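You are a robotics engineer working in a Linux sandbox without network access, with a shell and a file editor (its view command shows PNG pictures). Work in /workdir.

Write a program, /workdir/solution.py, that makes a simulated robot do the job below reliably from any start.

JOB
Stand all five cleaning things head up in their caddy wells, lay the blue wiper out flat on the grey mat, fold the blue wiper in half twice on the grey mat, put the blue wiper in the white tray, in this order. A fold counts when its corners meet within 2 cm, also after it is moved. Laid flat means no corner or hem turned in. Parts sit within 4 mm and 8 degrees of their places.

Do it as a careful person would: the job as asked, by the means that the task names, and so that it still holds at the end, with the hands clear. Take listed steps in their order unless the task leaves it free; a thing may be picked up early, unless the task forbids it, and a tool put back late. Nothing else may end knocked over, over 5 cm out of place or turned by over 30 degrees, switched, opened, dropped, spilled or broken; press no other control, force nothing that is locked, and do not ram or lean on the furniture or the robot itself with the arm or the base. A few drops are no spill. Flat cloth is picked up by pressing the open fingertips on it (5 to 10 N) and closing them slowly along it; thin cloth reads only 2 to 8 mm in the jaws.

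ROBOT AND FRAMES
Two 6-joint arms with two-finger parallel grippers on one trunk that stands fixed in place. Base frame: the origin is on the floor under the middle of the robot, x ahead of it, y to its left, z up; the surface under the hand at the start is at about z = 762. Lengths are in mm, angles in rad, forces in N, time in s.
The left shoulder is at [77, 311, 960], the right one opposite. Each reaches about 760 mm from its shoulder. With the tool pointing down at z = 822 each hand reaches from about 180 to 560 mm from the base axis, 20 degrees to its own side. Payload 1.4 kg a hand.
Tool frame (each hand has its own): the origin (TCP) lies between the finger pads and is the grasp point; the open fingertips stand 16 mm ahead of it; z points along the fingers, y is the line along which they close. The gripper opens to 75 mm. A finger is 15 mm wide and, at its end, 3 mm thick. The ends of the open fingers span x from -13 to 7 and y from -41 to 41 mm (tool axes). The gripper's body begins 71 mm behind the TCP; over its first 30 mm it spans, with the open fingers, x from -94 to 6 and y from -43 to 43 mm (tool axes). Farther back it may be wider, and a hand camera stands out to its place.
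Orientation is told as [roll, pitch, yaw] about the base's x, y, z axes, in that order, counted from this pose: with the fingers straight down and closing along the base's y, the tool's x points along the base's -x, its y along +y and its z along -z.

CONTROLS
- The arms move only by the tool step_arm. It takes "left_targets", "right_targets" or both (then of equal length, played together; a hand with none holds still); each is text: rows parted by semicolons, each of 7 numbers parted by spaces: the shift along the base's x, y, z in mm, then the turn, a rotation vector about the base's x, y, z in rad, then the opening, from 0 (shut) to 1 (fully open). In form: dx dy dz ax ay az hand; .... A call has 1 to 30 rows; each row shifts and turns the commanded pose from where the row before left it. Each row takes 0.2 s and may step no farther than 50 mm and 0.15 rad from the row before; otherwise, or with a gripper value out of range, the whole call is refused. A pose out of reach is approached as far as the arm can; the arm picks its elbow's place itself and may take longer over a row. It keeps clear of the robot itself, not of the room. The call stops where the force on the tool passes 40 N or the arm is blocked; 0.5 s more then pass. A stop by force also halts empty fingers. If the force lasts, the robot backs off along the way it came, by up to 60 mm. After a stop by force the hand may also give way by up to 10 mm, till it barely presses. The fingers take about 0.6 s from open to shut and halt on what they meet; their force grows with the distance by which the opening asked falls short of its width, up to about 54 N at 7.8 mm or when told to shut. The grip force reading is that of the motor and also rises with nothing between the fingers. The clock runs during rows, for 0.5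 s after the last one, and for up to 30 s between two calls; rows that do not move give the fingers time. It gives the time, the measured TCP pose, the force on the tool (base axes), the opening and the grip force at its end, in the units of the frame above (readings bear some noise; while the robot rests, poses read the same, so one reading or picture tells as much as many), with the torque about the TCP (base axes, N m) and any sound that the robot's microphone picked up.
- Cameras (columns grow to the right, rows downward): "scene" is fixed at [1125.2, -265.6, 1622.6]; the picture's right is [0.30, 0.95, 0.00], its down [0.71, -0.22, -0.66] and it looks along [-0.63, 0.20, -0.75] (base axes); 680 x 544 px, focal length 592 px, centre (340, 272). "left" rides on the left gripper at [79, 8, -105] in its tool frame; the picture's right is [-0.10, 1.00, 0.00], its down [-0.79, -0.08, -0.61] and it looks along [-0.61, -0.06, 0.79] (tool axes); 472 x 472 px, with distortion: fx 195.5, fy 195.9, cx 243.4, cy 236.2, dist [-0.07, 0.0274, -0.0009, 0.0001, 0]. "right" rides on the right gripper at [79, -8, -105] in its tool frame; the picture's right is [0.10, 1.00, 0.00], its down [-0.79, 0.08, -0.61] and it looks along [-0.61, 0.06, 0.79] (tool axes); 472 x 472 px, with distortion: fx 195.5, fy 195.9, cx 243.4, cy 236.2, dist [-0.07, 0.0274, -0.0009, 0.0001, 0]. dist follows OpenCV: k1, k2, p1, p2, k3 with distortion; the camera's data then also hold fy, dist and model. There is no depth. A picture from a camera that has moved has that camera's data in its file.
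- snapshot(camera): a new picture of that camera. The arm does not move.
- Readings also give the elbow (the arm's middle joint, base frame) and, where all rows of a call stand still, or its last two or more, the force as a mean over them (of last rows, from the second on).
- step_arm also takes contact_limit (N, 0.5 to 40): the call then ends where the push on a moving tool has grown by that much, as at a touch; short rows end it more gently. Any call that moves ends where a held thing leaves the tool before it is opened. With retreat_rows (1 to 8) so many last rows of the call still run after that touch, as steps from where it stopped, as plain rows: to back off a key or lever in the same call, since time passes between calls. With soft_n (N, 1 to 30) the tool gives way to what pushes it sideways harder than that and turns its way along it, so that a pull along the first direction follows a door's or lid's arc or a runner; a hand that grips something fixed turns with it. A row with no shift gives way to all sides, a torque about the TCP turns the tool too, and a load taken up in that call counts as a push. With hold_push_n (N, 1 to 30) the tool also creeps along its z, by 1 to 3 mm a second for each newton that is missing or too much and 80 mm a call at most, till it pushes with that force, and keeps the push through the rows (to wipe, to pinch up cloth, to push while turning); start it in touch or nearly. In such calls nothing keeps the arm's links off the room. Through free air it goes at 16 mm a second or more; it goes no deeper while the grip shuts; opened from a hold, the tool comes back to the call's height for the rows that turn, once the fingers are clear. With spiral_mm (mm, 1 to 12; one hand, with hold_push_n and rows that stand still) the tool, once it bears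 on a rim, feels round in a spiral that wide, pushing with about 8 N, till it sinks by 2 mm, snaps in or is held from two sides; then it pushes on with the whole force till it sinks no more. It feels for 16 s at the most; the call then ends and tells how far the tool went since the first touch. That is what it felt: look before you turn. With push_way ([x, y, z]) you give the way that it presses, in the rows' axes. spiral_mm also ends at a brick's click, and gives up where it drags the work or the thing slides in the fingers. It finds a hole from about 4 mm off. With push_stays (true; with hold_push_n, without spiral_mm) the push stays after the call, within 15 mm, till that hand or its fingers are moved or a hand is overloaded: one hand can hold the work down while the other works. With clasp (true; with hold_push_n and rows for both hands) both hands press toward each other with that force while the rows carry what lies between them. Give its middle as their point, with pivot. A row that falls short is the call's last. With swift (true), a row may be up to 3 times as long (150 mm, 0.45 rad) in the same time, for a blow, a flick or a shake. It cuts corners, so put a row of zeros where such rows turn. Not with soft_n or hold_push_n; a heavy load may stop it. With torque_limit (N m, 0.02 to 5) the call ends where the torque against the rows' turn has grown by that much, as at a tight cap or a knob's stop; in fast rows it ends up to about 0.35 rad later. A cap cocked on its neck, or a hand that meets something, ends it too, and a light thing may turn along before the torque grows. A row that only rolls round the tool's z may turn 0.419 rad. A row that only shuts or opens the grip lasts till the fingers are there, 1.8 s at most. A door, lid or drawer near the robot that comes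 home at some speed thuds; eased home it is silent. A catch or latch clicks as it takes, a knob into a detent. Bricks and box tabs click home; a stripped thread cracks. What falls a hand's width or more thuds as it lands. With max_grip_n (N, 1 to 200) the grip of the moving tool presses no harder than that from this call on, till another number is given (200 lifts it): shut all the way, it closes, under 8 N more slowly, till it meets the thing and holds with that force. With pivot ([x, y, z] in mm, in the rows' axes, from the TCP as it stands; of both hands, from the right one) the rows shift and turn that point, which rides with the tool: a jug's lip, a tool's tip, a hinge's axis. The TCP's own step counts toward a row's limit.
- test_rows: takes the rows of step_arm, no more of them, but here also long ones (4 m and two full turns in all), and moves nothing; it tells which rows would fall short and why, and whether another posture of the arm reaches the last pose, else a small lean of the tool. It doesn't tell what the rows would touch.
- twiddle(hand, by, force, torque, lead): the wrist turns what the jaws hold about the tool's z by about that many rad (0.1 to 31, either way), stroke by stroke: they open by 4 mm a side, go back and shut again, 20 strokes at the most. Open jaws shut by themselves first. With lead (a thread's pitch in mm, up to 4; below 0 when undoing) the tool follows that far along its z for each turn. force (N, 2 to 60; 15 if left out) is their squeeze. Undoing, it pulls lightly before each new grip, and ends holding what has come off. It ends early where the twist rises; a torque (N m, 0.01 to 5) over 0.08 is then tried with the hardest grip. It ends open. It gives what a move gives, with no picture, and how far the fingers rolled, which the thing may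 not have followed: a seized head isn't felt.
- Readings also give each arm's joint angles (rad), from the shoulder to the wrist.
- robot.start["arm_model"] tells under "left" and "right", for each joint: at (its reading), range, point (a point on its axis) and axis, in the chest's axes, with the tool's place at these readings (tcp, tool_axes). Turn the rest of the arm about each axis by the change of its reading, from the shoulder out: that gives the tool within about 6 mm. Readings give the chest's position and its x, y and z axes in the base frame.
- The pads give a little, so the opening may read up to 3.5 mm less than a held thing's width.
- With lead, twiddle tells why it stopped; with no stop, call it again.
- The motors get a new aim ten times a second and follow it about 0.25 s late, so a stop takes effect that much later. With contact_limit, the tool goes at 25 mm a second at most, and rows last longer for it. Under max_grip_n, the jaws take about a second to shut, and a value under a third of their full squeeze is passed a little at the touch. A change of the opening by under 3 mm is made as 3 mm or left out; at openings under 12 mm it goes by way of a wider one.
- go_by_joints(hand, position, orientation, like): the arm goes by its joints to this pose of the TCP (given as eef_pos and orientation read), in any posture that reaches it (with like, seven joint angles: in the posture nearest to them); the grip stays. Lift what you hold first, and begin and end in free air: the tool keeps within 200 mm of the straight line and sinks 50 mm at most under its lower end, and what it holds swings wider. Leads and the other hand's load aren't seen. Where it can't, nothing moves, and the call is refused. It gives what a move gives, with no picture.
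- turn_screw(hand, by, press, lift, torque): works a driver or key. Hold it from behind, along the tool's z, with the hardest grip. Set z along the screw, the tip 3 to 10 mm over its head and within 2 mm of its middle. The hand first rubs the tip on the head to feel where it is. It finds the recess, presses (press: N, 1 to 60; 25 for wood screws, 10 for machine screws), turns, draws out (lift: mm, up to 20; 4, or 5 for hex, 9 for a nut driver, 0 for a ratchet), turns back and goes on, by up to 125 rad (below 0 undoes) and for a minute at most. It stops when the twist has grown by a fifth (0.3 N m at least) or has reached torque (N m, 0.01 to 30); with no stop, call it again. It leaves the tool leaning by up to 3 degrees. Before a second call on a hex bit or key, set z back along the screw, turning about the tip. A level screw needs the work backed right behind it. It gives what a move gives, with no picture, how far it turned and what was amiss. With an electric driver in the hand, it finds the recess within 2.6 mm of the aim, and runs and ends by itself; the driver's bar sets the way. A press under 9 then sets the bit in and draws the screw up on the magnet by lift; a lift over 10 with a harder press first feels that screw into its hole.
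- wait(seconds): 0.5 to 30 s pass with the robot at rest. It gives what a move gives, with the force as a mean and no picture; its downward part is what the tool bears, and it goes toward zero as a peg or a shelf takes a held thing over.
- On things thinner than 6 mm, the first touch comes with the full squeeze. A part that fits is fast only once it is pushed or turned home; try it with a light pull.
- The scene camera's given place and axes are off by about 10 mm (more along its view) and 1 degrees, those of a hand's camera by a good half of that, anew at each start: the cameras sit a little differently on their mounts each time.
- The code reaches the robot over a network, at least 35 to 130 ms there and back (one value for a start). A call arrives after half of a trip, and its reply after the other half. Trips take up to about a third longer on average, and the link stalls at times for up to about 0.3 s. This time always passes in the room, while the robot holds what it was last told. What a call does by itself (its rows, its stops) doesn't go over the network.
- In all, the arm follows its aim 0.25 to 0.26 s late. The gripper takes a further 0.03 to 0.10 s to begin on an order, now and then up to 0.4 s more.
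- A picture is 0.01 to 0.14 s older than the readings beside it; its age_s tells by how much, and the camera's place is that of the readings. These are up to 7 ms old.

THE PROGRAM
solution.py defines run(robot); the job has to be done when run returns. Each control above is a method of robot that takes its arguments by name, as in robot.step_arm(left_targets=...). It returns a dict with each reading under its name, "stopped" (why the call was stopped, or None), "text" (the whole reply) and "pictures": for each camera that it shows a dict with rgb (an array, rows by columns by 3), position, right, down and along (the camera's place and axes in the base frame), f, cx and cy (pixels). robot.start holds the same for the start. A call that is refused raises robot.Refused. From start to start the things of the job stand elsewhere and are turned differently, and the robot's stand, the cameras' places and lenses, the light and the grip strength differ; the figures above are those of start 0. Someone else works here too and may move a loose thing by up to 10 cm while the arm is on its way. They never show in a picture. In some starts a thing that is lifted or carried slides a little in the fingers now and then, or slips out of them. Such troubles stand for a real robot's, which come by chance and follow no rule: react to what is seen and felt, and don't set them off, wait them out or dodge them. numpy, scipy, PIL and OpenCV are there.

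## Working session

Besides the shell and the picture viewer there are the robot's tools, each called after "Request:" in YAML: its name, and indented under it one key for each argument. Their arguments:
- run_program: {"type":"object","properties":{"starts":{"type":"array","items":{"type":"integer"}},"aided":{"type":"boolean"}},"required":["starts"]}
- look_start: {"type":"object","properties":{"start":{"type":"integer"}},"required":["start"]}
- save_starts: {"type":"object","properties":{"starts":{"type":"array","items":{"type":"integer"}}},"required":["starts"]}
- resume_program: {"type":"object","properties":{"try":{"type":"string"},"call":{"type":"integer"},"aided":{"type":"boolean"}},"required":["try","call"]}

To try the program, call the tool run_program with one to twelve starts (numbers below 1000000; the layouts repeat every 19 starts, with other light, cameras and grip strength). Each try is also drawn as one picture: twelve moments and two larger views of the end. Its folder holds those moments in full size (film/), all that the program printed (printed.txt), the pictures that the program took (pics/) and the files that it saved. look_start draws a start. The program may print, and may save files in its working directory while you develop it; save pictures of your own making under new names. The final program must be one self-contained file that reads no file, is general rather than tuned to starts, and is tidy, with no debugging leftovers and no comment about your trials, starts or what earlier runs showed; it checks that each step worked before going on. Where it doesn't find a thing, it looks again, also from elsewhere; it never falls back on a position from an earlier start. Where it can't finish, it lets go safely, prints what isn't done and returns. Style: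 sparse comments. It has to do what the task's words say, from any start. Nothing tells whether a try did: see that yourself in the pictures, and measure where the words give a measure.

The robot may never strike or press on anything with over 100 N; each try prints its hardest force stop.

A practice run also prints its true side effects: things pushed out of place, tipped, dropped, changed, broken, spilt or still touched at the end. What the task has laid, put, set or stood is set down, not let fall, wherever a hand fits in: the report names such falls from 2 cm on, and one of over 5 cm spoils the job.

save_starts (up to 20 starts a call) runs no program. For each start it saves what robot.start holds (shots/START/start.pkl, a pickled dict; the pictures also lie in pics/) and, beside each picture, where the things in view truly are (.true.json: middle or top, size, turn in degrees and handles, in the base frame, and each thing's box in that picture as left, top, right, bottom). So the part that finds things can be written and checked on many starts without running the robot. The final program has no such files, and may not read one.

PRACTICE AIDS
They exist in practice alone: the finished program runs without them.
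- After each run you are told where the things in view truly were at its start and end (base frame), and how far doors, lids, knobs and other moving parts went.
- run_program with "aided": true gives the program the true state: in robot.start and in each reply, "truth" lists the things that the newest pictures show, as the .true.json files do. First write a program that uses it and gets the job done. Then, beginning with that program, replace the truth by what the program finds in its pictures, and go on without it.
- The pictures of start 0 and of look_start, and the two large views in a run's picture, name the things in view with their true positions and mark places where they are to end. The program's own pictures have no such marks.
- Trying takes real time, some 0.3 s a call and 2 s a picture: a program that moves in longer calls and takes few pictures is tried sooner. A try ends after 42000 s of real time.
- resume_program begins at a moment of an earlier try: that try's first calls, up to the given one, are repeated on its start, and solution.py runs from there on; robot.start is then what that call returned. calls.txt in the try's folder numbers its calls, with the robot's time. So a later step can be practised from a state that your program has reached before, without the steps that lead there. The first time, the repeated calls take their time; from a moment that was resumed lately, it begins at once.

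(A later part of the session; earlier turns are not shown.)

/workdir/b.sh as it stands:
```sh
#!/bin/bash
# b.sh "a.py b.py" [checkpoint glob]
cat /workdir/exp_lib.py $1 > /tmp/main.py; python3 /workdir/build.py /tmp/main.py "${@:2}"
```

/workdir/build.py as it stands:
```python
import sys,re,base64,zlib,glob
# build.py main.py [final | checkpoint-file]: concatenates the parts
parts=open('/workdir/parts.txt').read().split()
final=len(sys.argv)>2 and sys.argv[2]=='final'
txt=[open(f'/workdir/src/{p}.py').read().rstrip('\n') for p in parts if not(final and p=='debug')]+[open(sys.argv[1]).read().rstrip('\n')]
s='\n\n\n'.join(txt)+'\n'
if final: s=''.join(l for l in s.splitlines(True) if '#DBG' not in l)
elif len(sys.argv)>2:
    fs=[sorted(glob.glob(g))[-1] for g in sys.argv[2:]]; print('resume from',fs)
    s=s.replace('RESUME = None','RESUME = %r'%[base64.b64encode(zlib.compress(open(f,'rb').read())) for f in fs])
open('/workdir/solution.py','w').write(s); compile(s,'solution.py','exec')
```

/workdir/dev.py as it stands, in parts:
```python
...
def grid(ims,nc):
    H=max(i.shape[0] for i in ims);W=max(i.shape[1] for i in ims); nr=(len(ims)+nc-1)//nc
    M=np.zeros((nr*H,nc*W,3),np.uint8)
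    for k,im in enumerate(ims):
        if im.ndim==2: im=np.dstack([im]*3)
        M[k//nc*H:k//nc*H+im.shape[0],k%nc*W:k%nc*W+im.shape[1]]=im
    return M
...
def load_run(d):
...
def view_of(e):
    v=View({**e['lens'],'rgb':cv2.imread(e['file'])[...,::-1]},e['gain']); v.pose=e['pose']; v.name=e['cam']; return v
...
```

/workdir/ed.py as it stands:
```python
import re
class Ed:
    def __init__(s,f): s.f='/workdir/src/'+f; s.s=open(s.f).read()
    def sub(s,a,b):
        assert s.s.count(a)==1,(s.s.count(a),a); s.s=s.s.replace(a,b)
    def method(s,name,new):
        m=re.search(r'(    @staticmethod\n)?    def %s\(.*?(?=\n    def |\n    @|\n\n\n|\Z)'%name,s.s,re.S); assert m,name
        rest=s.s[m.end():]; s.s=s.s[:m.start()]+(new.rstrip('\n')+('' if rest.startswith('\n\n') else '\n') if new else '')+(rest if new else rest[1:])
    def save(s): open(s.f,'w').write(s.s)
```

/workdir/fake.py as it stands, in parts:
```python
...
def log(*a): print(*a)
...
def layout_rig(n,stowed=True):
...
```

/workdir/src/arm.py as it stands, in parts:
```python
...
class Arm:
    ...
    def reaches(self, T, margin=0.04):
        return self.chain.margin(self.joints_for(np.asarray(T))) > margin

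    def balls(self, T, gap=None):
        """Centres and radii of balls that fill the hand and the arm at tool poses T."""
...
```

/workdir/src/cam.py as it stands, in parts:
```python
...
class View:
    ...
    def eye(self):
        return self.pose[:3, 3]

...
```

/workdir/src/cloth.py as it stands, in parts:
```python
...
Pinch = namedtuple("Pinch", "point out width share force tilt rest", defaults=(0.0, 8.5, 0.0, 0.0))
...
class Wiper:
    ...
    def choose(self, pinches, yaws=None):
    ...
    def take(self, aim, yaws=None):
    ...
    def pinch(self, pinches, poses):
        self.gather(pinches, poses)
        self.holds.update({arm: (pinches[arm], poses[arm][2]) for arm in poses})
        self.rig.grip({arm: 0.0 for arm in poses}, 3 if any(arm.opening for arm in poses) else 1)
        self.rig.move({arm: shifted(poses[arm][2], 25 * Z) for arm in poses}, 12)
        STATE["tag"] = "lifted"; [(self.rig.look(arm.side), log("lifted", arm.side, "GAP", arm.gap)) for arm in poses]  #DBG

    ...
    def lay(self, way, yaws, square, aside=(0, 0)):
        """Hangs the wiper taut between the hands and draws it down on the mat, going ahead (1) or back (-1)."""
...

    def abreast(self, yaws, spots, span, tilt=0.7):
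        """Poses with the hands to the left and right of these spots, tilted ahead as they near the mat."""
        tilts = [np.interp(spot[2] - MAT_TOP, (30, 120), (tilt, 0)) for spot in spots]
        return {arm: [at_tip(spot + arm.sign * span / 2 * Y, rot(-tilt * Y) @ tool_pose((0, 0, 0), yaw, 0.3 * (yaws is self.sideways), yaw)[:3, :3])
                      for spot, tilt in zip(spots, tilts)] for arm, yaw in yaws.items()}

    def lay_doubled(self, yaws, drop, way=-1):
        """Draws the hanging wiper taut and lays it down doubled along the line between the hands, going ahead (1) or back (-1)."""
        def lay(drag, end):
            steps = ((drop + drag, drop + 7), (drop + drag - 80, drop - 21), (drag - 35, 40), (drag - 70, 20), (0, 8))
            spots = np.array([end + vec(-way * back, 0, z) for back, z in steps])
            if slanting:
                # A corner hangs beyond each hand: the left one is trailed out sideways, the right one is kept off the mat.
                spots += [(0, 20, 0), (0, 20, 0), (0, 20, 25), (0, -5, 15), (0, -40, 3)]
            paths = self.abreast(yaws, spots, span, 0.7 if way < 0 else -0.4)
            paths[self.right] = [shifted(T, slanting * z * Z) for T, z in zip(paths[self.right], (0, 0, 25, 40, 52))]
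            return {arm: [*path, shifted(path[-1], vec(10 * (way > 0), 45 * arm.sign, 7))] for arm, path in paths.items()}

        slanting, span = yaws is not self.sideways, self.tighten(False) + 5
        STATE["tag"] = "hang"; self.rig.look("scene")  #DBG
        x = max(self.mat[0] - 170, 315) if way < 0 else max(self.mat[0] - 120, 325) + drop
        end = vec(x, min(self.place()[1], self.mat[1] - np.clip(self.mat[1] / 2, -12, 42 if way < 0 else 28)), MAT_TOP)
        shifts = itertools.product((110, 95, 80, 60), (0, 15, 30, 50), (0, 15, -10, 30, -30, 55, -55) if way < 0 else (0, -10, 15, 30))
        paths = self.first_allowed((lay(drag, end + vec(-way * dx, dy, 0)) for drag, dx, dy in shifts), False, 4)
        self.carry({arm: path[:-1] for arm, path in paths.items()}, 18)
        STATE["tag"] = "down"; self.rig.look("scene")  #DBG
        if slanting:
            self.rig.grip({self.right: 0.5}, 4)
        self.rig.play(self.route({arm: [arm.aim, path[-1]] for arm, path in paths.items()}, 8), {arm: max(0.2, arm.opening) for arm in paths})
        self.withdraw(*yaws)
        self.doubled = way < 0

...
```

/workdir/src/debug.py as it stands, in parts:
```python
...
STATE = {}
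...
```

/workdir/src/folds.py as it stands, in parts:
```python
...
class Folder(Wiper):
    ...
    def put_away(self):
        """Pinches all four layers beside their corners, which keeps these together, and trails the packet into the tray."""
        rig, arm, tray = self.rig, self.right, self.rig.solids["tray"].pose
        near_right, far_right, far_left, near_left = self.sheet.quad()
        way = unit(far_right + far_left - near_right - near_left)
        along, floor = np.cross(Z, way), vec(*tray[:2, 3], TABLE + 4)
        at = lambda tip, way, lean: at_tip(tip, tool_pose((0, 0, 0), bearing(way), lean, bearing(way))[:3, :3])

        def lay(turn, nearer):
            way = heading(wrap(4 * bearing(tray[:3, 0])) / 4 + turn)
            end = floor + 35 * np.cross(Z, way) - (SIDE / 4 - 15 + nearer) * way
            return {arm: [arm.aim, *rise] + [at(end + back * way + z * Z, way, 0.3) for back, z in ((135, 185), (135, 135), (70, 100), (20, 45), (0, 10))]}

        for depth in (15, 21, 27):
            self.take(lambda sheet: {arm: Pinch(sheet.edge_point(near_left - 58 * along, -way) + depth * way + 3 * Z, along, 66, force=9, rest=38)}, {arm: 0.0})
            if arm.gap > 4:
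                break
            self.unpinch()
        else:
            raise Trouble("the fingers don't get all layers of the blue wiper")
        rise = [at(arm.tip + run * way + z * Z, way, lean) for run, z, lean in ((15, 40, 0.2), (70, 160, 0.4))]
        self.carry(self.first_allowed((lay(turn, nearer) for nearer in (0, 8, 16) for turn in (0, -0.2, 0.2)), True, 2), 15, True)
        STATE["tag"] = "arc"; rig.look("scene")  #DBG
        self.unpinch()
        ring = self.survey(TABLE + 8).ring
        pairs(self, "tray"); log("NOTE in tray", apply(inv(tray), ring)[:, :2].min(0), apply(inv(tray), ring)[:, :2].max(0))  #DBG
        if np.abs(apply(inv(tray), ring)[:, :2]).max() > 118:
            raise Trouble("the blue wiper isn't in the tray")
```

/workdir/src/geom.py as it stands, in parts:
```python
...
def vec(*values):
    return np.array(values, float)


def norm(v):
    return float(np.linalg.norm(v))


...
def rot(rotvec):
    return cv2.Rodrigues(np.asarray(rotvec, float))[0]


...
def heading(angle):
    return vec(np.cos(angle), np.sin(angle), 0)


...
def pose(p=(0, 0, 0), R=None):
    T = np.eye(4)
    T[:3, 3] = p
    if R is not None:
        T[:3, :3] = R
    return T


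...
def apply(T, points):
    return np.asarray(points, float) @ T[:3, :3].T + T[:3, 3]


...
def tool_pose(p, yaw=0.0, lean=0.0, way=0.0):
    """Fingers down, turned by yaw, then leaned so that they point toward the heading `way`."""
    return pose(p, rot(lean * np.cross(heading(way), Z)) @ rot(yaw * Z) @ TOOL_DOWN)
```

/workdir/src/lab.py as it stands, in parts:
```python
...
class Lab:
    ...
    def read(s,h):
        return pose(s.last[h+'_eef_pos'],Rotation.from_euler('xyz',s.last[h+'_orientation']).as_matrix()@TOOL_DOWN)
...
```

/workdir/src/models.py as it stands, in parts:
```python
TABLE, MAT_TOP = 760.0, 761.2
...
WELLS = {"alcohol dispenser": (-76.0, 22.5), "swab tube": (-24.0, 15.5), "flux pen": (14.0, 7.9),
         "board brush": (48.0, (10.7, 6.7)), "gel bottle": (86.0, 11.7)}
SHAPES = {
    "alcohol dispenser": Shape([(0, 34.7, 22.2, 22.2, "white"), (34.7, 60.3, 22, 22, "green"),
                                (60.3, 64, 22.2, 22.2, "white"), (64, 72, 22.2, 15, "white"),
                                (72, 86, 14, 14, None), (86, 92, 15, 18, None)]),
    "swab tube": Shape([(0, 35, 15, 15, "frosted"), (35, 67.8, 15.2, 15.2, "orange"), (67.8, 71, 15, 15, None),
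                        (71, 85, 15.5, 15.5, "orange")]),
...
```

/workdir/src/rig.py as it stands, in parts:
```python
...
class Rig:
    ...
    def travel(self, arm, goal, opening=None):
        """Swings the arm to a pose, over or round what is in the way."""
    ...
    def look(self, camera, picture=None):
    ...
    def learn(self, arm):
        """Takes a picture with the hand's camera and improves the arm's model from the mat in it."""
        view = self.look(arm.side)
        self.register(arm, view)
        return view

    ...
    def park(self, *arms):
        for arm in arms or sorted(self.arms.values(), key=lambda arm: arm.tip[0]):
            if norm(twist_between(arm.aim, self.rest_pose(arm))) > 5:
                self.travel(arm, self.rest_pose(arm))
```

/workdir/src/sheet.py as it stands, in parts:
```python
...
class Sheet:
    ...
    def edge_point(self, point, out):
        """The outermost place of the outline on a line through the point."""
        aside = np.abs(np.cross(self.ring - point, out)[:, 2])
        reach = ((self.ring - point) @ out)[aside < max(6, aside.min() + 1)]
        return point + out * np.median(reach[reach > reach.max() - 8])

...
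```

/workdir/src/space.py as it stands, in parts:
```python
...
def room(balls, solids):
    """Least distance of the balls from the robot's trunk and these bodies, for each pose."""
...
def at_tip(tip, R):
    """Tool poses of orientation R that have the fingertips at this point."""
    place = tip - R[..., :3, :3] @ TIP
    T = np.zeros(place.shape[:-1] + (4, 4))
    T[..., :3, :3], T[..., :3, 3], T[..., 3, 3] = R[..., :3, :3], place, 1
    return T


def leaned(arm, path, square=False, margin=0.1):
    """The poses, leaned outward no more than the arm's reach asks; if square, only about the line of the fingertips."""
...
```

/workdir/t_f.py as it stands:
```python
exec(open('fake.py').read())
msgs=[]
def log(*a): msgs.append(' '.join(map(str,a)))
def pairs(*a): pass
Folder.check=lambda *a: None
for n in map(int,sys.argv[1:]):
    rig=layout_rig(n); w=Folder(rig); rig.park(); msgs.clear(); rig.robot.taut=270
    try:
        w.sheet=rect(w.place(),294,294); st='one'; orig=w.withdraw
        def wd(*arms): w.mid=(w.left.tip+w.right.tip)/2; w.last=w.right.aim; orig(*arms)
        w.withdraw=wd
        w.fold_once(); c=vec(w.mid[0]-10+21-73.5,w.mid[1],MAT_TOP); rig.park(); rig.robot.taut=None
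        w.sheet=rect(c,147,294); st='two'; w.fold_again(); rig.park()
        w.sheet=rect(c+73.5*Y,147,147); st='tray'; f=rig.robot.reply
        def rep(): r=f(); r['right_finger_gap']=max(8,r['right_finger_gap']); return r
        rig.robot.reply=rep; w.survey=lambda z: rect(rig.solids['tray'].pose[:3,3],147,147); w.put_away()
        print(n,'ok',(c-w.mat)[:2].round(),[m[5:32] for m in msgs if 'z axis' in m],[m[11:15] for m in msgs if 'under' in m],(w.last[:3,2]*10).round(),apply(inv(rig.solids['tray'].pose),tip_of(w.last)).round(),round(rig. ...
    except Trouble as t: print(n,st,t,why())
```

```bash
cd /workdir && cat > /tmp/e.py <<'E'
exec(open('/workdir/ed.py').read())
e=Ed('cloth.py')
e.sub("def abreast(self, yaws, spots, span, tilt=0.7):","def abreast(self, yaws, spots, span, tilt=0.7, lean=0.3):")
e.sub("""        return {arm: [at_tip(spot + arm.sign * span / 2 * Y, rot(-tilt * Y) @ tool_pose((0, 0, 0), yaw, 0.3 * (yaws is self.sideways), yaw)[:3, :3])""",
"""        leans = {self.right: 0.3, self.left: lean} if yaws is self.sideways else dict.fromkeys(yaws, 0)
        return {arm: [at_tip(spot + arm.sign * span / 2 * Y, rot(-tilt * Y) @ tool_pose((0, 0, 0), yaw, leans[arm], yaw)[:3, :3])""")
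e.sub("        def lay(drag, end):","        def lay(lean, drag, end):")
e.sub("span, 0.7 if way < 0 else -0.4)","span, 0.7 if way < 0 else -0.4, lean)")
e.sub("itertools.product((110, 95, 80, 60), (0, 15, 30, 50), (0, 15, -10, 30, -30, 55, -55) if way < 0 else (0, -10, 15, 30))","itertools.product((110, 95, 80, 60), (0, 15, 30, 50), (0, 15, -10, 30, -30, 55, -55) if way < 0 else (0, -10, 15, 30), (0.3, 0.05))")
e.sub("(lay(drag, end + vec(-way * dx, dy, 0)) for drag, dx, dy in shifts)","(lay(lean, drag, end + vec(-way * dx, dy, 0)) for drag, dx, dy, lean in shifts)")
e.sub("max(self.mat[0] - 120, 325) + drop","max(self.mat[0] - 120, 325, 295 + 0.6 * self.mat[1]) + drop")
e.save()
e=Ed('folds.py')
e.sub("""        for depth in (15, 21, 27):
            self.take(lambda sheet: {arm: Pinch(sheet.edge_point(near_left - 58 * along, -way) + depth * way + 3 * Z, along, 66, force=9, rest=38)}, {arm: 0.0})
""","""        pinch = lambda sheet, run, depth: {arm: Pinch(sheet.edge_point(near_left - run * along, -way) + depth * way + 3 * Z, along, 66, force=9, rest=38)}
        run = next((run for run in (58, 68) if self.choose(pinch(self.sheet, run - 6, 12), {arm: 0.0})), 78)
        for depth in (15, 21, 27):
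            self.take(lambda sheet: pinch(sheet, run, depth), {arm: 0.0})
""")
e.save()
E
python3 /tmp/e.py; time python3 t_f.py 7 9 12 2 10 18 14 3; python3 -c "
import json,glob
for f in sorted(glob.glob('shots/0/pics/*scene.true.json')):
    for t in json.load(open(f))['things']: print({k:v for k,v in t.items() if k not in ('own_corners','outline')}) if 'wiper' not in t['name'] else print(t['name'])
" | cut -c1-420
```

```text
7 ok [ 23. -28.] ['z axis [ 5.31  0.69 -8.44] '] ['0.5 '] [  2.   1. -10.] [-35. -72. -11.] 108
9 ok [-27. -28.] ['z axis [ 5.31  0.69 -8.44] '] ['0.5 '] [  2.  -0. -10.] [-33. -71. -11.] 109
12 ok [ -6. -28.] ['z axis [ 4.8   0.   -8.77] '] ['0.5 '] [  2.   0. -10.] [-35. -71.  -9.] 105
2 ok [-21. -28.] ['z axis [ 4.8   0.   -8.78] '] ['0.5 '] [  2.  -0. -10.] [-35. -71.  -9.] 105
10 ok [-46. -28.] ['z axis [ 4.8   0.   -8.77] '] ['0.5 '] [  2.   0. -10.] [-36. -71. -10.] 105
18 ok [-47. -28.] ['z axis [ 4.79  0.   -8.78] '] ['0.5 '] [  2.  -0. -10.] [-36. -71. -11.] 103
14 ok [ -7. -28.] ['z axis [ 4.8   0.   -8.77] '] ['0.5 '] [  3.  -0. -10.] [-34. -71.  -8.] 105
3 ok [ -6. -25.] ['z axis [ 4.8   0.   -8.77] '] ['0.5 '] [  2.   0. -10.] [-34. -71. -12.] 107
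{'name': 'cleaning caddy', 'centre': [390.0, 441.0, 778.0], 'size': [212.0, 58.0, 36.0], 'yaw': -166.0, 'tilt': 0, 'foot_top_z': [760.0, 796.0], 'box': [504, 183, 601, 264]}
{'name': 'alcohol dispenser', 'centre': [415.0, 206.0, 806.0], 'size': [44.0, 44.0, 92.0], 'yaw': 11.0, 'tilt': 0, 'foot_top_z': [760.0, 852.0], 'box': [442, 220, 469, 267]}
{'name': 'swab tube', 'centre': [405.0, 326.0, 803.0], 'size': [31.0, 31.0, 86.0], 'yaw': 45.0, 'tilt': 0, 'foot_top_z': [760.0, 846.0], 'box': [496, 209, 520, 249]}
{'name': 'flux pen', 'centre': [266.0, 281.0, 767.0], 'size': [15.0, 15.0, 120.0], 'yaw': 1.0, 'tilt': 90, 'foot_top_z': [759.0, 776.0], 'box': [430, 195, 481, 212]}
{'name': 'board brush', 'centre': [335.0, 279.0, 776.0], 'size': [20.0, 12.0, 129.0], 'yaw': 3.0, 'tilt': 90, 'foot_top_z': [770.0, 782.0], 'box': [439, 210, 498, 233]}
{'name': 'cleaning gel bottle', 'centre': [536.0, 252.0, 804.0], 'size': [22.0, 22.0, 88.0], 'yaw': 68.0, 'tilt': 0, 'foot_top_z': [760.0, 848.0], 'box': [496, 267, 514, 303]}
blue wiper
{'name': 'grey mat', 'top': [455.0, -50.0, 762.0], 'size': [396.0, 386.0], 'yaw': -90.0}
wiper tray
{'name': 'white tray', 'centre': [600.0, -375.0, 772.0], 'size': [220.0, 220.0, 25.0], 'yaw': -90.0, 'tilt': 0, 'foot_top_z': [760.0, 785.0], 'box': [98, 340, 253, 497]}
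real	0m22.351s
user	0m22.461s
sys	0m0.088s
```

View /workdir/start0/pics/000_scene.png

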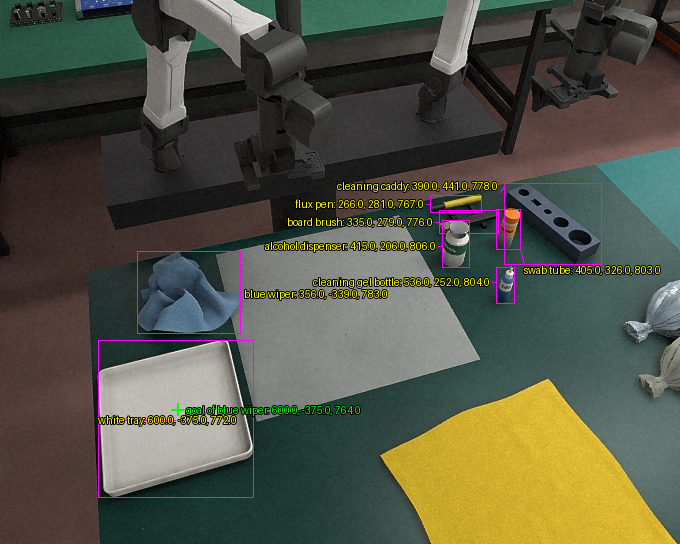

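```bash
cd /workdir && cat > /tmp/t.py <<'E'
exec(open('fake.py').read())
REV={1,6,14,15}
H={'alcohol dispenser':52,'swab tube':74,'gel bottle':48,'board brush':85,'flux pen':80}
for n in range(19):
    rig=layout_rig(n,False); arm=rig.left; C=rig.solids['caddy']; out=[]
    if n in REV:
        b=rig.solids['flux pen']; b.pose=b.pose@pose((0,0,120),rot(np.pi*Y))
    for name,h in H.items():
        b=rig.solids[name]; others=[s for k,s in rig.solids.items() if k!=name]; well=C.pose@pose((WELLS[name][0],0,4)); lying=abs(b.pose[2,2])<.5
        wd=2*b.shape.radius if b.shape.round else 20; res=[]; pl=[]; pk=[]
        for beta in np.arange(-1.5,1.51,0.1):
            G=lambda f: tool_pose((0,0,h),f,beta,f)@pose((0,0,-10 if lying else -3))
            fs=[np.pi/2,-np.pi/2] if lying else np.arange(36)*np.pi/18
            P=np.array([b.pose@G(f) for f in fs]); B=arm.balls(P,wd+20)
            ok=arm.reaches(P,.08)&arm.reaches(P+pose((0,0,60))-np.eye(4),.05)&(room(B,others)>4)&((B[0][...,2]-B[1]).min(-1)>TABLE-1)
            fs=np.arange(36)*np.pi/18 if b.shape.round else [np.pi/2,-np.pi/2]
            Q=np.array([well@G(f) for f in fs]); B=arm.balls(Q,wd+8)
            ok2=arm.reaches(Q,.08)&arm.reaches(Q+pose((0,0,50))-np.eye(4),.05)&(room(B,others)>3)&((B[0][...,2]-B[1]).min(-1)>TABLE+8)
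            if ok.any(): pk.append(beta)
            if ok2.any(): pl.append(beta)
            if ok.any() and ok2.any(): res.append(beta)
        rg=lambda r:'/'.join('%.1f..%.1f'%(min(p),max(p)) for p in np.split(np.array(r),np.flatnonzero(np.diff(r)>.15)+1)) if r else '-'
        out.append(name.split()[1][:3]+' '+(rg(res) if res else 'NONE(pick %s place %s r%.0f)'%(rg(pk),rg(pl),norm((well[:3,3]-arm.chain.base)[:2]))))
        b.pose=well
    print(n,' | '.join(out))
E
time python3 /tmp/t.py
cat > exp_d.py <<'E'
def main(rig):
    arm = rig.left; STATE['tag'] = 'find'
    rig.look('scene')
    for x, y, z, yaw, lean in ((330, 480, 990, -0.9, 0.1), (300, 300, 1000, 0, 0), (330, 150, 990, 0.9, 0.1), (490, 360, 970, 0.2, 0.4)):
        rig.travel(arm, leaned(arm, tool_pose((x, y, z), yaw, lean, yaw))[0], 1.0); rig.learn(arm)
    STATE['tag'] = 'close'
    for name in ('caddy', *SHAPES):
        b = rig.solids[name]; c = apply(b.pose, b.shape.length / 2 * Z)
        for yaw in (0, -1.4, 1.4):
            try:
                rig.travel(arm, leaned(arm, tool_pose(vec(*c[:2], 885) + 10 * heading(yaw), yaw))[0], 1.0); rig.learn(arm); break
            except Trouble as t: log(name, t)
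    rig.park(); STATE['tag'] = 'tray'; arm = rig.right
    for x, y, z, yaw, lean in ((480, -330, 970, 0, 0.4), (480, -150, 970, -0.8, 0.4)):
        rig.travel(arm, leaned(arm, tool_pose((x, y, z), yaw, lean, yaw))[0], 1.0); rig.learn(arm)
E
./b.sh exp_d.py
```

```text
0 dis -0.9..1.1 | tub -1.1..1.3 | bot -0.8..1.1 | bru -1.2..-1.1/0.9..1.0 | pen -1.2..-1.2/1.2..1.2
1 dis -0.6..0.0/0.2..1.0 | tub -0.9..1.3 | bot -0.8..1.1 | bru 0.9..1.4 | pen NONE(pick -1.5..-1.5 place -0.9..1.3 r471)
2 dis -1.0..1.1 | tub -0.9..1.3 | bot -0.8..1.1 | bru 0.9..1.4 | pen 0.9..1.3
3 dis -0.9..1.1 | tub -0.9..1.3 | bot -0.8..0.0/0.3..1.1 | bru 0.9..1.4 | pen 1.2..1.3
4 dis -0.7..-0.1/0.3..1.1 | tub -0.9..-0.1/0.3..1.3 | bot 0.8..0.9 | bru 0.9..1.4 | pen 1.2..1.3
5 dis -0.7..-0.5/0.5..1.1 | tub -0.9..-0.6/0.5..1.3 | bot -0.8..-0.1/0.3..1.1 | bru 0.9..1.4 | pen -0.9..-0.8/1.2..1.3
6 dis -0.9..1.1 | tub -0.9..-0.1/0.3..1.3 | bot -0.8..-0.2/0.4..1.1 | bru 0.9..1.4 | pen NONE(pick - place -0.2..-0.2/0.5..1.3 r528)
7 dis -0.9..-0.4/0.5..1.1 | tub -1.2..-0.1/0.3..1.3 | bot -0.8..0.8 | bru -1.3..-0.6/0.9..1.3 | pen -1.3..-0.6/0.9..1.3
8 dis -0.9..-0.1/0.3..1.1 | tub -0.9..-0.3/0.4..1.3 | bot -0.8..-0.6/0.6..1.1 | bru 0.9..1.4 | pen 1.2..1.3
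9 dis -0.9..1.1 | tub -1.1..-0.2/0.3..1.3 | bot -0.7..-0.6/0.6..1.1 | bru 0.9..1.4 | pen 0.9..1.3
10 dis 0.6..1.1 | tub -0.9..-0.8/0.6..1.3 | bot -0.8..-0.7/0.6..1.1 | bru 0.9..1.4 | pen 1.0..1.3
11 dis -0.9..1.1 | tub -1.1..1.3 | bot -0.8..1.1 | bru 0.9..1.4 | pen 1.2..1.3
12 dis -0.9..1.1 | tub -0.6..1.3 | bot -0.8..-0.2/0.4..1.1 | bru NONE(pick -1.5..-0.7/0.9..1.5 place - r510) | pen NONE(pick - place -1.3..-0.3/0.1..1.3 r477)
13 dis -0.9..-0.5/0.5..1.1 | tub -1.0..-0.7/0.6..1.3 | bot 0.7..1.1 | bru 0.9..1.4 | pen 1.2..1.3
14 dis -0.8..-0.5/0.5..1.1 | tub -1.2..-0.1/0.3..1.3 | bot -0.8..1.1 | bru -0.9..-0.7/0.9..0.9 | pen -1.3..-0.9/-0.7..-0.7/0.9..1.3
15 dis 0.6..1.1 | tub -0.9..-0.8/0.5..1.3 | bot -0.8..0.0/0.3..1.1 | bru 0.9..1.4 | pen -0.9..-0.7/1.0..1.3
16 dis -0.9..-0.1/0.3..1.1 | tub -1.1..-0.5/0.5..1.3 | bot 0.8..1.1 | bru 1.1..1.4 | pen -1.2..-1.2/0.9..1.3
17 dis -0.9..1.1 | tub -0.9..1.1 | bot -0.8..1.1 | bru 1.1..1.3 | pen 0.9..1.3
18 dis -0.9..1.1 | tub -0.5..-0.3/0.4..1.3 | bot 0.7..1.1 | bru NONE(pick -1.5..-1.3/0.9..1.5 place - r610) | pen -1.3..-1.3/0.9..1.3
real	1m6.574s
user	1m6.394s
sys	0m0.223s
```

Request:
run_program:
  starts: [0,1,2,3,4,6,7,9,13,14,16,18]
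  aided: true

```text
start 0: the program ran to its end; ended at 115 s after 79 calls; force stops 0; side effects: none; picture: runs/090_start0/film.png
truly, at the start (base frame, mm): cleaning caddy middle [390.0, 441.0, 778.0], turned -166.0 degrees; alcohol dispenser middle [415.0, 206.0, 806.0], turned 11.0 degrees; swab tube middle [405.0, 326.0, 803.0], turned 45.0 degrees; flux pen middle [266.0, 281.0, 767.0], turned 1.0 degrees; board brush middle [335.0, 279.0, 776.0], turned 3.0 degrees; cleaning gel bottle middle [536.0, 252.0, 804.0], turned 68.0 degrees; blue wiper middle [356.0, -339.0, 783.0], its own corners [[290.0, -286.0, 769.0], [348.0, -405.0, 761.0], [368.0, -409.0, 761.0], [383.0, -223.0, 763.0]], 27% lying open; grey mat top [455.0, -50.0, 762.0], turned -90.0 degrees; wiper tray top [600.0, -375.0, 764.0], turned -90.0 degrees; white tray middle [600.0, -375.0, 772.0], turned -90.0 degrees
truly, at the end (base frame, mm): cleaning caddy middle [390.0, 441.0, 778.0], turned -166.0 degrees; alcohol dispenser middle [415.0, 206.0, 806.0], turned 11.0 degrees; swab tube middle [405.0, 326.0, 803.0], turned 45.0 degrees; flux pen middle [266.0, 281.0, 767.0], turned 1.0 degrees; board brush middle [335.0, 279.0, 776.0], turned 3.0 degrees; cleaning gel bottle middle [536.0, 252.0, 804.0], turned 68.0 degrees; blue wiper middle [356.0, -339.0, 783.0], its own corners [[290.0, -286.0, 769.0], [348.0, -405.0, 761.0], [368.0, -409.0, 761.0], [383.0, -223.0, 763.0]], 27% lying open; grey mat top [455.0, -50.0, 762.0], turned -90.0 degrees; wiper tray top [600.0, -375.0, 764.0], turned -90.0 degrees; white tray middle [600.0, -375.0, 772.0], turned -90.0 degrees

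start 1: the program ran to its end; ended at 104 s after 76 calls; force stops 0; side effects: none; picture: runs/090_start1/film.png
truly, at the start (base frame, mm): cleaning caddy middle [528.0, 207.0, 779.0], turned 106.0 degrees; alcohol dispenser middle [410.0, 150.0, 806.0], turned -85.0 degrees; swab tube middle [412.0, 240.0, 803.0], turned -127.0 degrees; flux pen middle [236.0, 288.0, 767.0], turned 164.0 degrees; board brush middle [334.0, 226.0, 776.0], turned 0.0 degrees; cleaning gel bottle middle [347.0, 129.0, 804.0], turned -113.0 degrees; blue wiper middle [314.0, -441.0, 784.0], its own corners [[269.0, -379.0, 762.0], [291.0, -492.0, 772.0], [319.0, -508.0, 761.0], [362.0, -343.0, 761.0]], 23% lying open; grey mat top [455.0, -100.0, 762.0], turned -90.0 degrees; wiper tray top [635.0, -425.0, 764.0], turned -83.0 degrees; white tray middle [635.0, -425.0, 772.0], turned -83.0 degrees
truly, at the end (base frame, mm): cleaning caddy middle [528.0, 207.0, 779.0], turned 106.0 degrees; alcohol dispenser middle [410.0, 150.0, 806.0], turned -85.0 degrees; swab tube middle [412.0, 240.0, 803.0], turned -127.0 degrees; board brush middle [334.0, 226.0, 776.0], turned 0.0 degrees; cleaning gel bottle middle [347.0, 129.0, 804.0], turned -113.0 degrees; blue wiper middle [314.0, -441.0, 784.0], its own corners [[269.0, -379.0, 762.0], [291.0, -492.0, 772.0], [319.0, -508.0, 761.0], [362.0, -343.0, 761.0]], 23% lying open; grey mat top [455.0, -100.0, 762.0], turned -90.0 degrees; wiper tray top [635.0, -425.0, 764.0], turned -83.0 degrees; white tray middle [635.0, -425.0, 772.0], turned -83.0 degrees

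start 2: the program ran to its end; ended at 116 s after 79 calls; force stops 0; side effects: none; picture: runs/090_start2/film.png
truly, at the start (base frame, mm): cleaning caddy middle [511.0, 219.0, 779.0], turned 111.0 degrees; alcohol dispenser middle [398.0, 198.0, 806.0], turned 71.0 degrees; swab tube middle [390.0, 267.0, 803.0], turned -8.0 degrees; flux pen middle [243.0, 273.0, 777.0], turned -3.0 degrees; board brush middle [286.0, 275.0, 776.0], turned 0.0 degrees; cleaning gel bottle middle [275.0, 395.0, 804.0], turned 141.0 degrees; blue wiper middle [301.0, -392.0, 778.0], its own corners [[234.0, -342.0, 761.0], [266.0, -470.0, 788.0], [317.0, -462.0, 772.0], [351.0, -276.0, 761.0]], 30% lying open; grey mat top [405.0, -50.0, 762.0], turned -90.0 degrees; wiper tray top [571.0, -380.0, 764.0], turned -95.0 degrees; white tray middle [571.0, -380.0, 772.0], turned -95.0 degrees
truly, at the end (base frame, mm): cleaning caddy middle [511.0, 219.0, 779.0], turned 111.0 degrees; alcohol dispenser middle [398.0, 198.0, 806.0], turned 71.0 degrees; swab tube middle [390.0, 267.0, 803.0], turned -8.0 degrees; flux pen middle [243.0, 273.0, 777.0], turned -3.0 degrees; board brush middle [286.0, 275.0, 776.0], turned 0.0 degrees; cleaning gel bottle middle [275.0, 395.0, 804.0], turned 141.0 degrees; blue wiper middle [301.0, -392.0, 778.0], its own corners [[234.0, -342.0, 761.0], [266.0, -470.0, 788.0], [317.0, -462.0, 772.0], [351.0, -276.0, 761.0]], 30% lying open; grey mat top [405.0, -50.0, 762.0], turned -90.0 degrees; wiper tray top [571.0, -380.0, 764.0], turned -95.0 degrees; white tray middle [571.0, -380.0, 772.0], turned -95.0 degrees; white plastic bag middle [631.0, 560.0, 788.0]

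start 3: the program ran to its end; ended at 112 s after 79 calls; force stops 0; side effects: none; picture: runs/090_start3/film.png
truly, at the start (base frame, mm): cleaning caddy middle [514.0, 508.0, 778.0], turned 103.0 degrees; alcohol dispenser middle [524.0, 282.0, 806.0], turned -141.0 degrees; swab tube middle [414.0, 513.0, 803.0], turned -1.0 degrees; flux pen middle [347.0, 408.0, 767.0], turned 15.0 degrees; board brush middle [293.0, 379.0, 776.0], turned 3.0 degrees; cleaning gel bottle middle [409.0, 344.0, 804.0], turned 85.0 degrees; blue wiper middle [289.0, -260.0, 779.0], its own corners [[230.0, -208.0, 761.0], [260.0, -343.0, 761.0], [331.0, -325.0, 774.0], [337.0, -153.0, 761.0]], 27% lying open; grey mat top [405.0, 50.0, 762.0], turned -90.0 degrees; wiper tray top [628.0, -277.0, 764.0], turned -88.0 degrees
truly, at the end (base frame, mm): cleaning caddy middle [514.0, 508.0, 778.0], turned 103.0 degrees; alcohol dispenser middle [524.0, 282.0, 806.0], turned -141.0 degrees; swab tube middle [414.0, 513.0, 803.0], turned -1.0 degrees; flux pen middle [347.0, 408.0, 767.0], turned 15.0 degrees; board brush middle [293.0, 379.0, 776.0], turned 3.0 degrees; cleaning gel bottle middle [409.0, 344.0, 804.0], turned 85.0 degrees; blue wiper middle [289.0, -260.0, 779.0], its own corners [[230.0, -208.0, 761.0], [260.0, -343.0, 761.0], [331.0, -325.0, 774.0], [337.0, -153.0, 761.0]], 27% lying open; grey mat top [405.0, 50.0, 762.0], turned -90.0 degrees; wiper tray top [628.0, -277.0, 764.0], turned -88.0 degrees; white tray middle [628.0, -277.0, 772.0], turned -88.0 degrees

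start 4: the program ran to its end; ended at 112 s after 79 calls; force stops 0; side effects: none; picture: runs/090_start4/film.png
truly, at the start (base frame, mm): cleaning caddy middle [582.0, 373.0, 778.0], turned -88.0 degrees; alcohol dispenser middle [486.0, 301.0, 806.0], turned -71.0 degrees; swab tube middle [470.0, 513.0, 803.0], turned -132.0 degrees; flux pen middle [312.0, 366.0, 767.0], turned -5.0 degrees; board brush middle [386.0, 376.0, 776.0], turned 0.0 degrees; cleaning gel bottle middle [720.0, 378.0, 804.0], turned -149.0 degrees; blue wiper middle [402.0, -250.0, 780.0], its own corners [[353.0, -205.0, 762.0], [352.0, -314.0, 782.0], [437.0, -320.0, 772.0], [475.0, -178.0, 761.0]], 25% lying open; grey mat top [505.0, 50.0, 762.0], turned -90.0 degrees; wiper tray top [668.0, -266.0, 764.0], turned -86.0 degrees
truly, at the end (base frame, mm): cleaning caddy middle [582.0, 373.0, 778.0], turned -88.0 degrees; alcohol dispenser middle [486.0, 301.0, 806.0], turned -71.0 degrees; swab tube middle [470.0, 513.0, 803.0], turned -132.0 degrees; flux pen middle [312.0, 366.0, 767.0], turned -5.0 degrees; board brush middle [386.0, 376.0, 776.0], turned 0.0 degrees; cleaning gel bottle middle [720.0, 378.0, 804.0], turned -149.0 degrees; blue wiper middle [402.0, -250.0, 780.0], its own corners [[353.0, -205.0, 762.0], [352.0, -314.0, 782.0], [437.0, -320.0, 772.0], [475.0, -178.0, 761.0]], 25% lying open; grey mat top [505.0, 50.0, 762.0], turned -90.0 degrees; wiper tray top [668.0, -266.0, 764.0], turned -86.0 degrees; white tray middle [668.0, -266.0, 772.0], turned -86.0 degrees

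start 6: the program ran to its end; ended at 113 s after 79 calls; force stops 0; side effects: none; picture: runs/090_start6/film.png
truly, at the start (base frame, mm): cleaning caddy middle [584.0, 328.0, 778.0], turned 80.0 degrees; alcohol dispenser middle [381.0, 247.0, 806.0], turned -101.0 degrees; swab tube middle [445.0, 327.0, 803.0], turned 67.0 degrees; flux pen middle [197.0, 372.0, 768.0], turned -179.0 degrees; board brush middle [283.0, 325.0, 776.0], turned -1.0 degrees; cleaning gel bottle middle [290.0, 440.0, 804.0], turned 176.0 degrees; blue wiper middle [300.0, -296.0, 782.0], its own corners [[245.0, -243.0, 761.0], [271.0, -364.0, 768.0], [300.0, -360.0, 782.0], [360.0, -226.0, 760.0]], 27% lying open; grey mat top [405.0, 0.0, 762.0], turned -90.0 degrees; wiper tray top [564.0, -329.0, 764.0], turned -85.0 degrees; white plastic bag middle [631.0, 610.0, 788.0]
truly, at the end (base frame, mm): cleaning caddy middle [584.0, 328.0, 778.0], turned 80.0 degrees; alcohol dispenser middle [381.0, 247.0, 806.0], turned -101.0 degrees; swab tube middle [445.0, 327.0, 803.0], turned 67.0 degrees; flux pen middle [197.0, 372.0, 768.0], turned -179.0 degrees; board brush middle [283.0, 325.0, 776.0], turned -1.0 degrees; cleaning gel bottle middle [290.0, 440.0, 804.0], turned 176.0 degrees; blue wiper middle [300.0, -296.0, 782.0], its own corners [[245.0, -243.0, 761.0], [271.0, -364.0, 768.0], [300.0, -360.0, 782.0], [360.0, -226.0, 760.0]], 27% lying open; grey mat top [405.0, 0.0, 762.0], turned -90.0 degrees; wiper tray top [564.0, -329.0, 764.0], turned -85.0 degrees; white tray middle [564.0, -329.0, 772.0], turned -85.0 degrees

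start 7: the program ran to its end; ended at 111 s after 79 calls; force stops 0; side effects: none; picture: runs/090_start7/film.png
truly, at the start (base frame, mm): cleaning caddy middle [527.0, 471.0, 778.0], turned -147.0 degrees; alcohol dispenser middle [405.0, 338.0, 806.0], turned -57.0 degrees; swab tube middle [371.0, 465.0, 803.0], turned -90.0 degrees; flux pen middle [244.0, 432.0, 777.0], turned 0.0 degrees; board brush middle [288.0, 425.0, 776.0], turned -3.0 degrees; cleaning gel bottle middle [229.0, 342.0, 804.0], turned -93.0 degrees; blue wiper middle [313.0, -239.0, 779.0], its own corners [[264.0, -199.0, 761.0], [279.0, -318.0, 770.0], [318.0, -296.0, 789.0], [380.0, -165.0, 761.0]], 27% lying open; grey mat top [405.0, 100.0, 762.0], turned -90.0 degrees; wiper tray top [618.0, -209.0, 764.0], turned -77.0 degrees; white tray middle [618.0, -209.0, 772.0], turned -77.0 degrees
truly, at the end (base frame, mm): cleaning caddy middle [527.0, 471.0, 778.0], turned -147.0 degrees; alcohol dispenser middle [405.0, 338.0, 806.0], turned -57.0 degrees; swab tube middle [371.0, 465.0, 803.0], turned -90.0 degrees; flux pen middle [244.0, 432.0, 777.0], turned 0.0 degrees; board brush middle [288.0, 425.0, 776.0], turned -3.0 degrees; cleaning gel bottle middle [229.0, 342.0, 804.0], turned -93.0 degrees; blue wiper middle [313.0, -239.0, 779.0], its own corners [[264.0, -199.0, 761.0], [279.0, -318.0, 770.0], [318.0, -296.0, 789.0], [380.0, -165.0, 761.0]], 27% lying open; grey mat top [405.0, 100.0, 762.0], turned -90.0 degrees; wiper tray top [618.0, -209.0, 764.0], turned -77.0 degrees; white tray middle [618.0, -209.0, 772.0], turned -77.0 degrees

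start 9: the program ran to its end; ended at 112 s after 79 calls; force stops 0; side effects: none; picture: runs/090_start9/film.png
truly, at the start (base frame, mm): cleaning caddy middle [579.0, 476.0, 778.0], turned 77.0 degrees; alcohol dispenser middle [437.0, 350.0, 806.0], turned -117.0 degrees; swab tube middle [455.0, 484.0, 803.0], turned -92.0 degrees; flux pen middle [294.0, 432.0, 777.0], turned 0.0 degrees; board brush middle [336.0, 426.0, 776.0], turned 0.0 degrees; cleaning gel bottle middle [435.0, 537.0, 804.0], turned -179.0 degrees; blue wiper middle [342.0, -263.0, 778.0], its own corners [[303.0, -215.0, 766.0], [286.0, -331.0, 761.0], [356.0, -329.0, 803.0], [406.0, -142.0, 761.0]], 32% lying open; grey mat top [455.0, 100.0, 762.0], turned -90.0 degrees; wiper tray top [611.0, -238.0, 764.0], turned -89.0 degrees
truly, at the end (base frame, mm): cleaning caddy middle [579.0, 476.0, 778.0], turned 77.0 degrees; alcohol dispenser middle [437.0, 350.0, 806.0], turned -117.0 degrees; swab tube middle [455.0, 484.0, 803.0], turned -92.0 degrees; flux pen middle [294.0, 432.0, 777.0], turned 0.0 degrees; board brush middle [336.0, 426.0, 776.0], turned 0.0 degrees; cleaning gel bottle middle [435.0, 537.0, 804.0], turned -179.0 degrees; blue wiper middle [342.0, -263.0, 778.0], its own corners [[303.0, -215.0, 766.0], [286.0, -331.0, 761.0], [356.0, -329.0, 803.0], [406.0, -142.0, 761.0]], 32% lying open; grey mat top [455.0, 100.0, 762.0], turned -90.0 degrees; wiper tray top [611.0, -238.0, 764.0], turned -89.0 degrees; white tray middle [611.0, -238.0, 772.0], turned -89.0 degrees

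start 13: the program ran to its end; ended at 107 s after 79 calls; force stops 0; side effects: none; picture: runs/090_start13/film.png
truly, at the start (base frame, mm): cleaning caddy middle [658.0, 316.0, 778.0], turned -65.0 degrees; alcohol dispenser middle [515.0, 245.0, 806.0], turned -79.0 degrees; swab tube middle [537.0, 345.0, 803.0], turned 89.0 degrees; flux pen middle [469.0, 361.0, 767.0], turned -5.0 degrees; board brush middle [381.0, 330.0, 776.0], turned -2.0 degrees; cleaning gel bottle middle [382.0, 481.0, 804.0], turned 139.0 degrees; blue wiper middle [385.0, -301.0, 778.0], its own corners [[336.0, -234.0, 761.0], [346.0, -344.0, 770.0], [442.0, -408.0, 760.0], [436.0, -193.0, 763.0]], 35% lying open; grey mat top [505.0, 0.0, 762.0], turned -90.0 degrees; wiper tray top [698.0, -326.0, 764.0], turned -97.0 degrees
truly, at the end (base frame, mm): cleaning caddy middle [658.0, 316.0, 778.0], turned -65.0 degrees; alcohol dispenser middle [515.0, 245.0, 806.0], turned -79.0 degrees; swab tube middle [537.0, 345.0, 803.0], turned 89.0 degrees; flux pen middle [469.0, 361.0, 767.0], turned -5.0 degrees; board brush middle [381.0, 330.0, 776.0], turned -2.0 degrees; cleaning gel bottle middle [382.0, 481.0, 804.0], turned 139.0 degrees; blue wiper middle [385.0, -301.0, 778.0], its own corners [[336.0, -234.0, 761.0], [346.0, -344.0, 770.0], [442.0, -408.0, 760.0], [436.0, -193.0, 763.0]], 35% lying open; grey mat top [505.0, 0.0, 762.0], turned -90.0 degrees; wiper tray top [698.0, -326.0, 764.0], turned -97.0 degrees; white tray middle [698.0, -326.0, 772.0], turned -97.0 degrees

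start 14: the program ran to its end; ended at 117 s after 79 calls; force stops 0; side effects: none; picture: runs/090_start14/film.png
truly, at the start (base frame, mm): cleaning caddy middle [557.0, 334.0, 778.0], turned 179.0 degrees; alcohol dispenser middle [379.0, 301.0, 806.0], turned -99.0 degrees; swab tube middle [296.0, 476.0, 803.0], turned 164.0 degrees; flux pen middle [244.0, 369.0, 777.0], turned 177.0 degrees; board brush middle [286.0, 376.0, 776.0], turned 0.0 degrees; cleaning gel bottle middle [504.0, 455.0, 804.0], turned 35.0 degrees; blue wiper middle [306.0, -258.0, 781.0], its own corners [[251.0, -201.0, 763.0], [284.0, -330.0, 765.0], [308.0, -309.0, 803.0], [363.0, -161.0, 761.0]], 25% lying open; grey mat top [405.0, 50.0, 762.0], turned -90.0 degrees; wiper tray top [571.0, -282.0, 764.0], turned -89.0 degrees; white tray middle [571.0, -282.0, 772.0], turned -89.0 degrees
truly, at the end (base frame, mm): cleaning caddy middle [557.0, 334.0, 778.0], turned 179.0 degrees; alcohol dispenser middle [379.0, 301.0, 806.0], turned -99.0 degrees; swab tube middle [296.0, 476.0, 803.0], turned 164.0 degrees; flux pen middle [244.0, 369.0, 777.0], turned 177.0 degrees; board brush middle [286.0, 376.0, 776.0], turned 0.0 degrees; cleaning gel bottle middle [504.0, 455.0, 804.0], turned 35.0 degrees; blue wiper middle [306.0, -258.0, 781.0], its own corners [[251.0, -201.0, 763.0], [284.0, -330.0, 765.0], [308.0, -309.0, 803.0], [363.0, -161.0, 761.0]], 25% lying open; grey mat top [405.0, 50.0, 762.0], turned -90.0 degrees; wiper tray top [571.0, -282.0, 764.0], turned -89.0 degrees; white tray middle [571.0, -282.0, 772.0], turned -89.0 degrees

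start 16: the program ran to its end; ended at 113 s after 79 calls; force stops 0; side effects: none; picture: runs/090_start16/film.png
truly, at the start (base frame, mm): cleaning caddy middle [650.0, 264.0, 778.0], turned -40.0 degrees; alcohol dispenser middle [470.0, 150.0, 806.0], turned -97.0 degrees; swab tube middle [450.0, 335.0, 803.0], turned 86.0 degrees; flux pen middle [345.0, 228.0, 777.0], turned 0.0 degrees; board brush middle [386.0, 226.0, 776.0], turned 0.0 degrees; cleaning gel bottle middle [448.0, 217.0, 804.0], turned 139.0 degrees; blue wiper middle [395.0, -436.0, 780.0], its own corners [[340.0, -368.0, 761.0], [327.0, -489.0, 783.0], [388.0, -508.0, 766.0], [476.0, -382.0, 761.0]], 28% lying open; grey mat top [505.0, -100.0, 762.0], turned -90.0 degrees; wiper tray top [650.0, -425.0, 764.0], turned -90.0 degrees
truly, at the end (base frame, mm): cleaning caddy middle [650.0, 264.0, 778.0], turned -40.0 degrees; alcohol dispenser middle [470.0, 150.0, 806.0], turned -97.0 degrees; swab tube middle [450.0, 335.0, 803.0], turned 86.0 degrees; flux pen middle [345.0, 228.0, 777.0], turned 0.0 degrees; board brush middle [386.0, 226.0, 776.0], turned 0.0 degrees; cleaning gel bottle middle [448.0, 217.0, 804.0], turned 139.0 degrees; blue wiper middle [395.0, -436.0, 780.0], its own corners [[340.0, -368.0, 761.0], [327.0, -489.0, 783.0], [388.0, -508.0, 766.0], [476.0, -382.0, 761.0]], 28% lying open; grey mat top [505.0, -100.0, 762.0], turned -90.0 degrees; wiper tray top [650.0, -425.0, 764.0], turned -90.0 degrees; white tray middle [650.0, -425.0, 772.0], turned -90.0 degrees

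start 18: the program ran to its end; ended at 110 s after 76 calls; force stops 0; side effects: none; picture: runs/090_start18/film.png
truly, at the start (base frame, mm): cleaning caddy middle [602.0, 141.0, 778.0], turned 5.0 degrees; alcohol dispenser middle [447.0, 157.0, 806.0], turned -103.0 degrees; swab tube middle [250.0, 204.0, 803.0], turned 105.0 degrees; flux pen middle [294.0, 232.0, 777.0], turned 0.0 degrees; board brush middle [336.0, 225.0, 776.0], turned 0.0 degrees; cleaning gel bottle middle [555.0, 218.0, 804.0], turned -17.0 degrees; blue wiper middle [324.0, -412.0, 777.0], its own corners [[278.0, -359.0, 761.0], [263.0, -479.0, 793.0], [315.0, -481.0, 766.0], [412.0, -351.0, 761.0]], 29% lying open; grey mat top [455.0, -100.0, 762.0], turned -90.0 degrees; wiper tray top [618.0, -421.0, 764.0], turned -95.0 degrees; white tray middle [618.0, -421.0, 772.0], turned -95.0 degrees; white plastic bag middle [681.0, 510.0, 788.0]
truly, at the end (base frame, mm): cleaning caddy middle [602.0, 141.0, 778.0], turned 5.0 degrees; alcohol dispenser middle [447.0, 157.0, 806.0], turned -103.0 degrees; swab tube middle [250.0, 204.0, 803.0], turned 105.0 degrees; flux pen middle [294.0, 232.0, 777.0], turned 0.0 degrees; board brush middle [336.0, 225.0, 776.0], turned 0.0 degrees; cleaning gel bottle middle [555.0, 218.0, 804.0], turned -17.0 degrees; blue wiper middle [324.0, -412.0, 777.0], its own corners [[278.0, -359.0, 761.0], [263.0, -479.0, 793.0], [315.0, -481.0, 766.0], [412.0, -351.0, 761.0]], 29% lying open; grey mat top [455.0, -100.0, 762.0], turned -90.0 degrees; wiper tray top [618.0, -421.0, 764.0], turned -95.0 degrees; white tray middle [618.0, -421.0, 772.0], turned -95.0 degrees
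```

```bash
cd /workdir && cat > /tmp/t.py <<'E'
exec(open('dev.py').read())
D=load_run('runs/090_start'+sys.argv[1]); ims=[]
for e in D['log']:
    if e['tag'] in ('find','close','tray') and e['cam']!='scene':
        v=view_of(e); ims.append(np.clip(v.image,0,255).astype(np.uint8)[::-1,::-1])
save('a',grid(ims,4))
E
python3 /tmp/t.py 2
```

```text
(no output)
```

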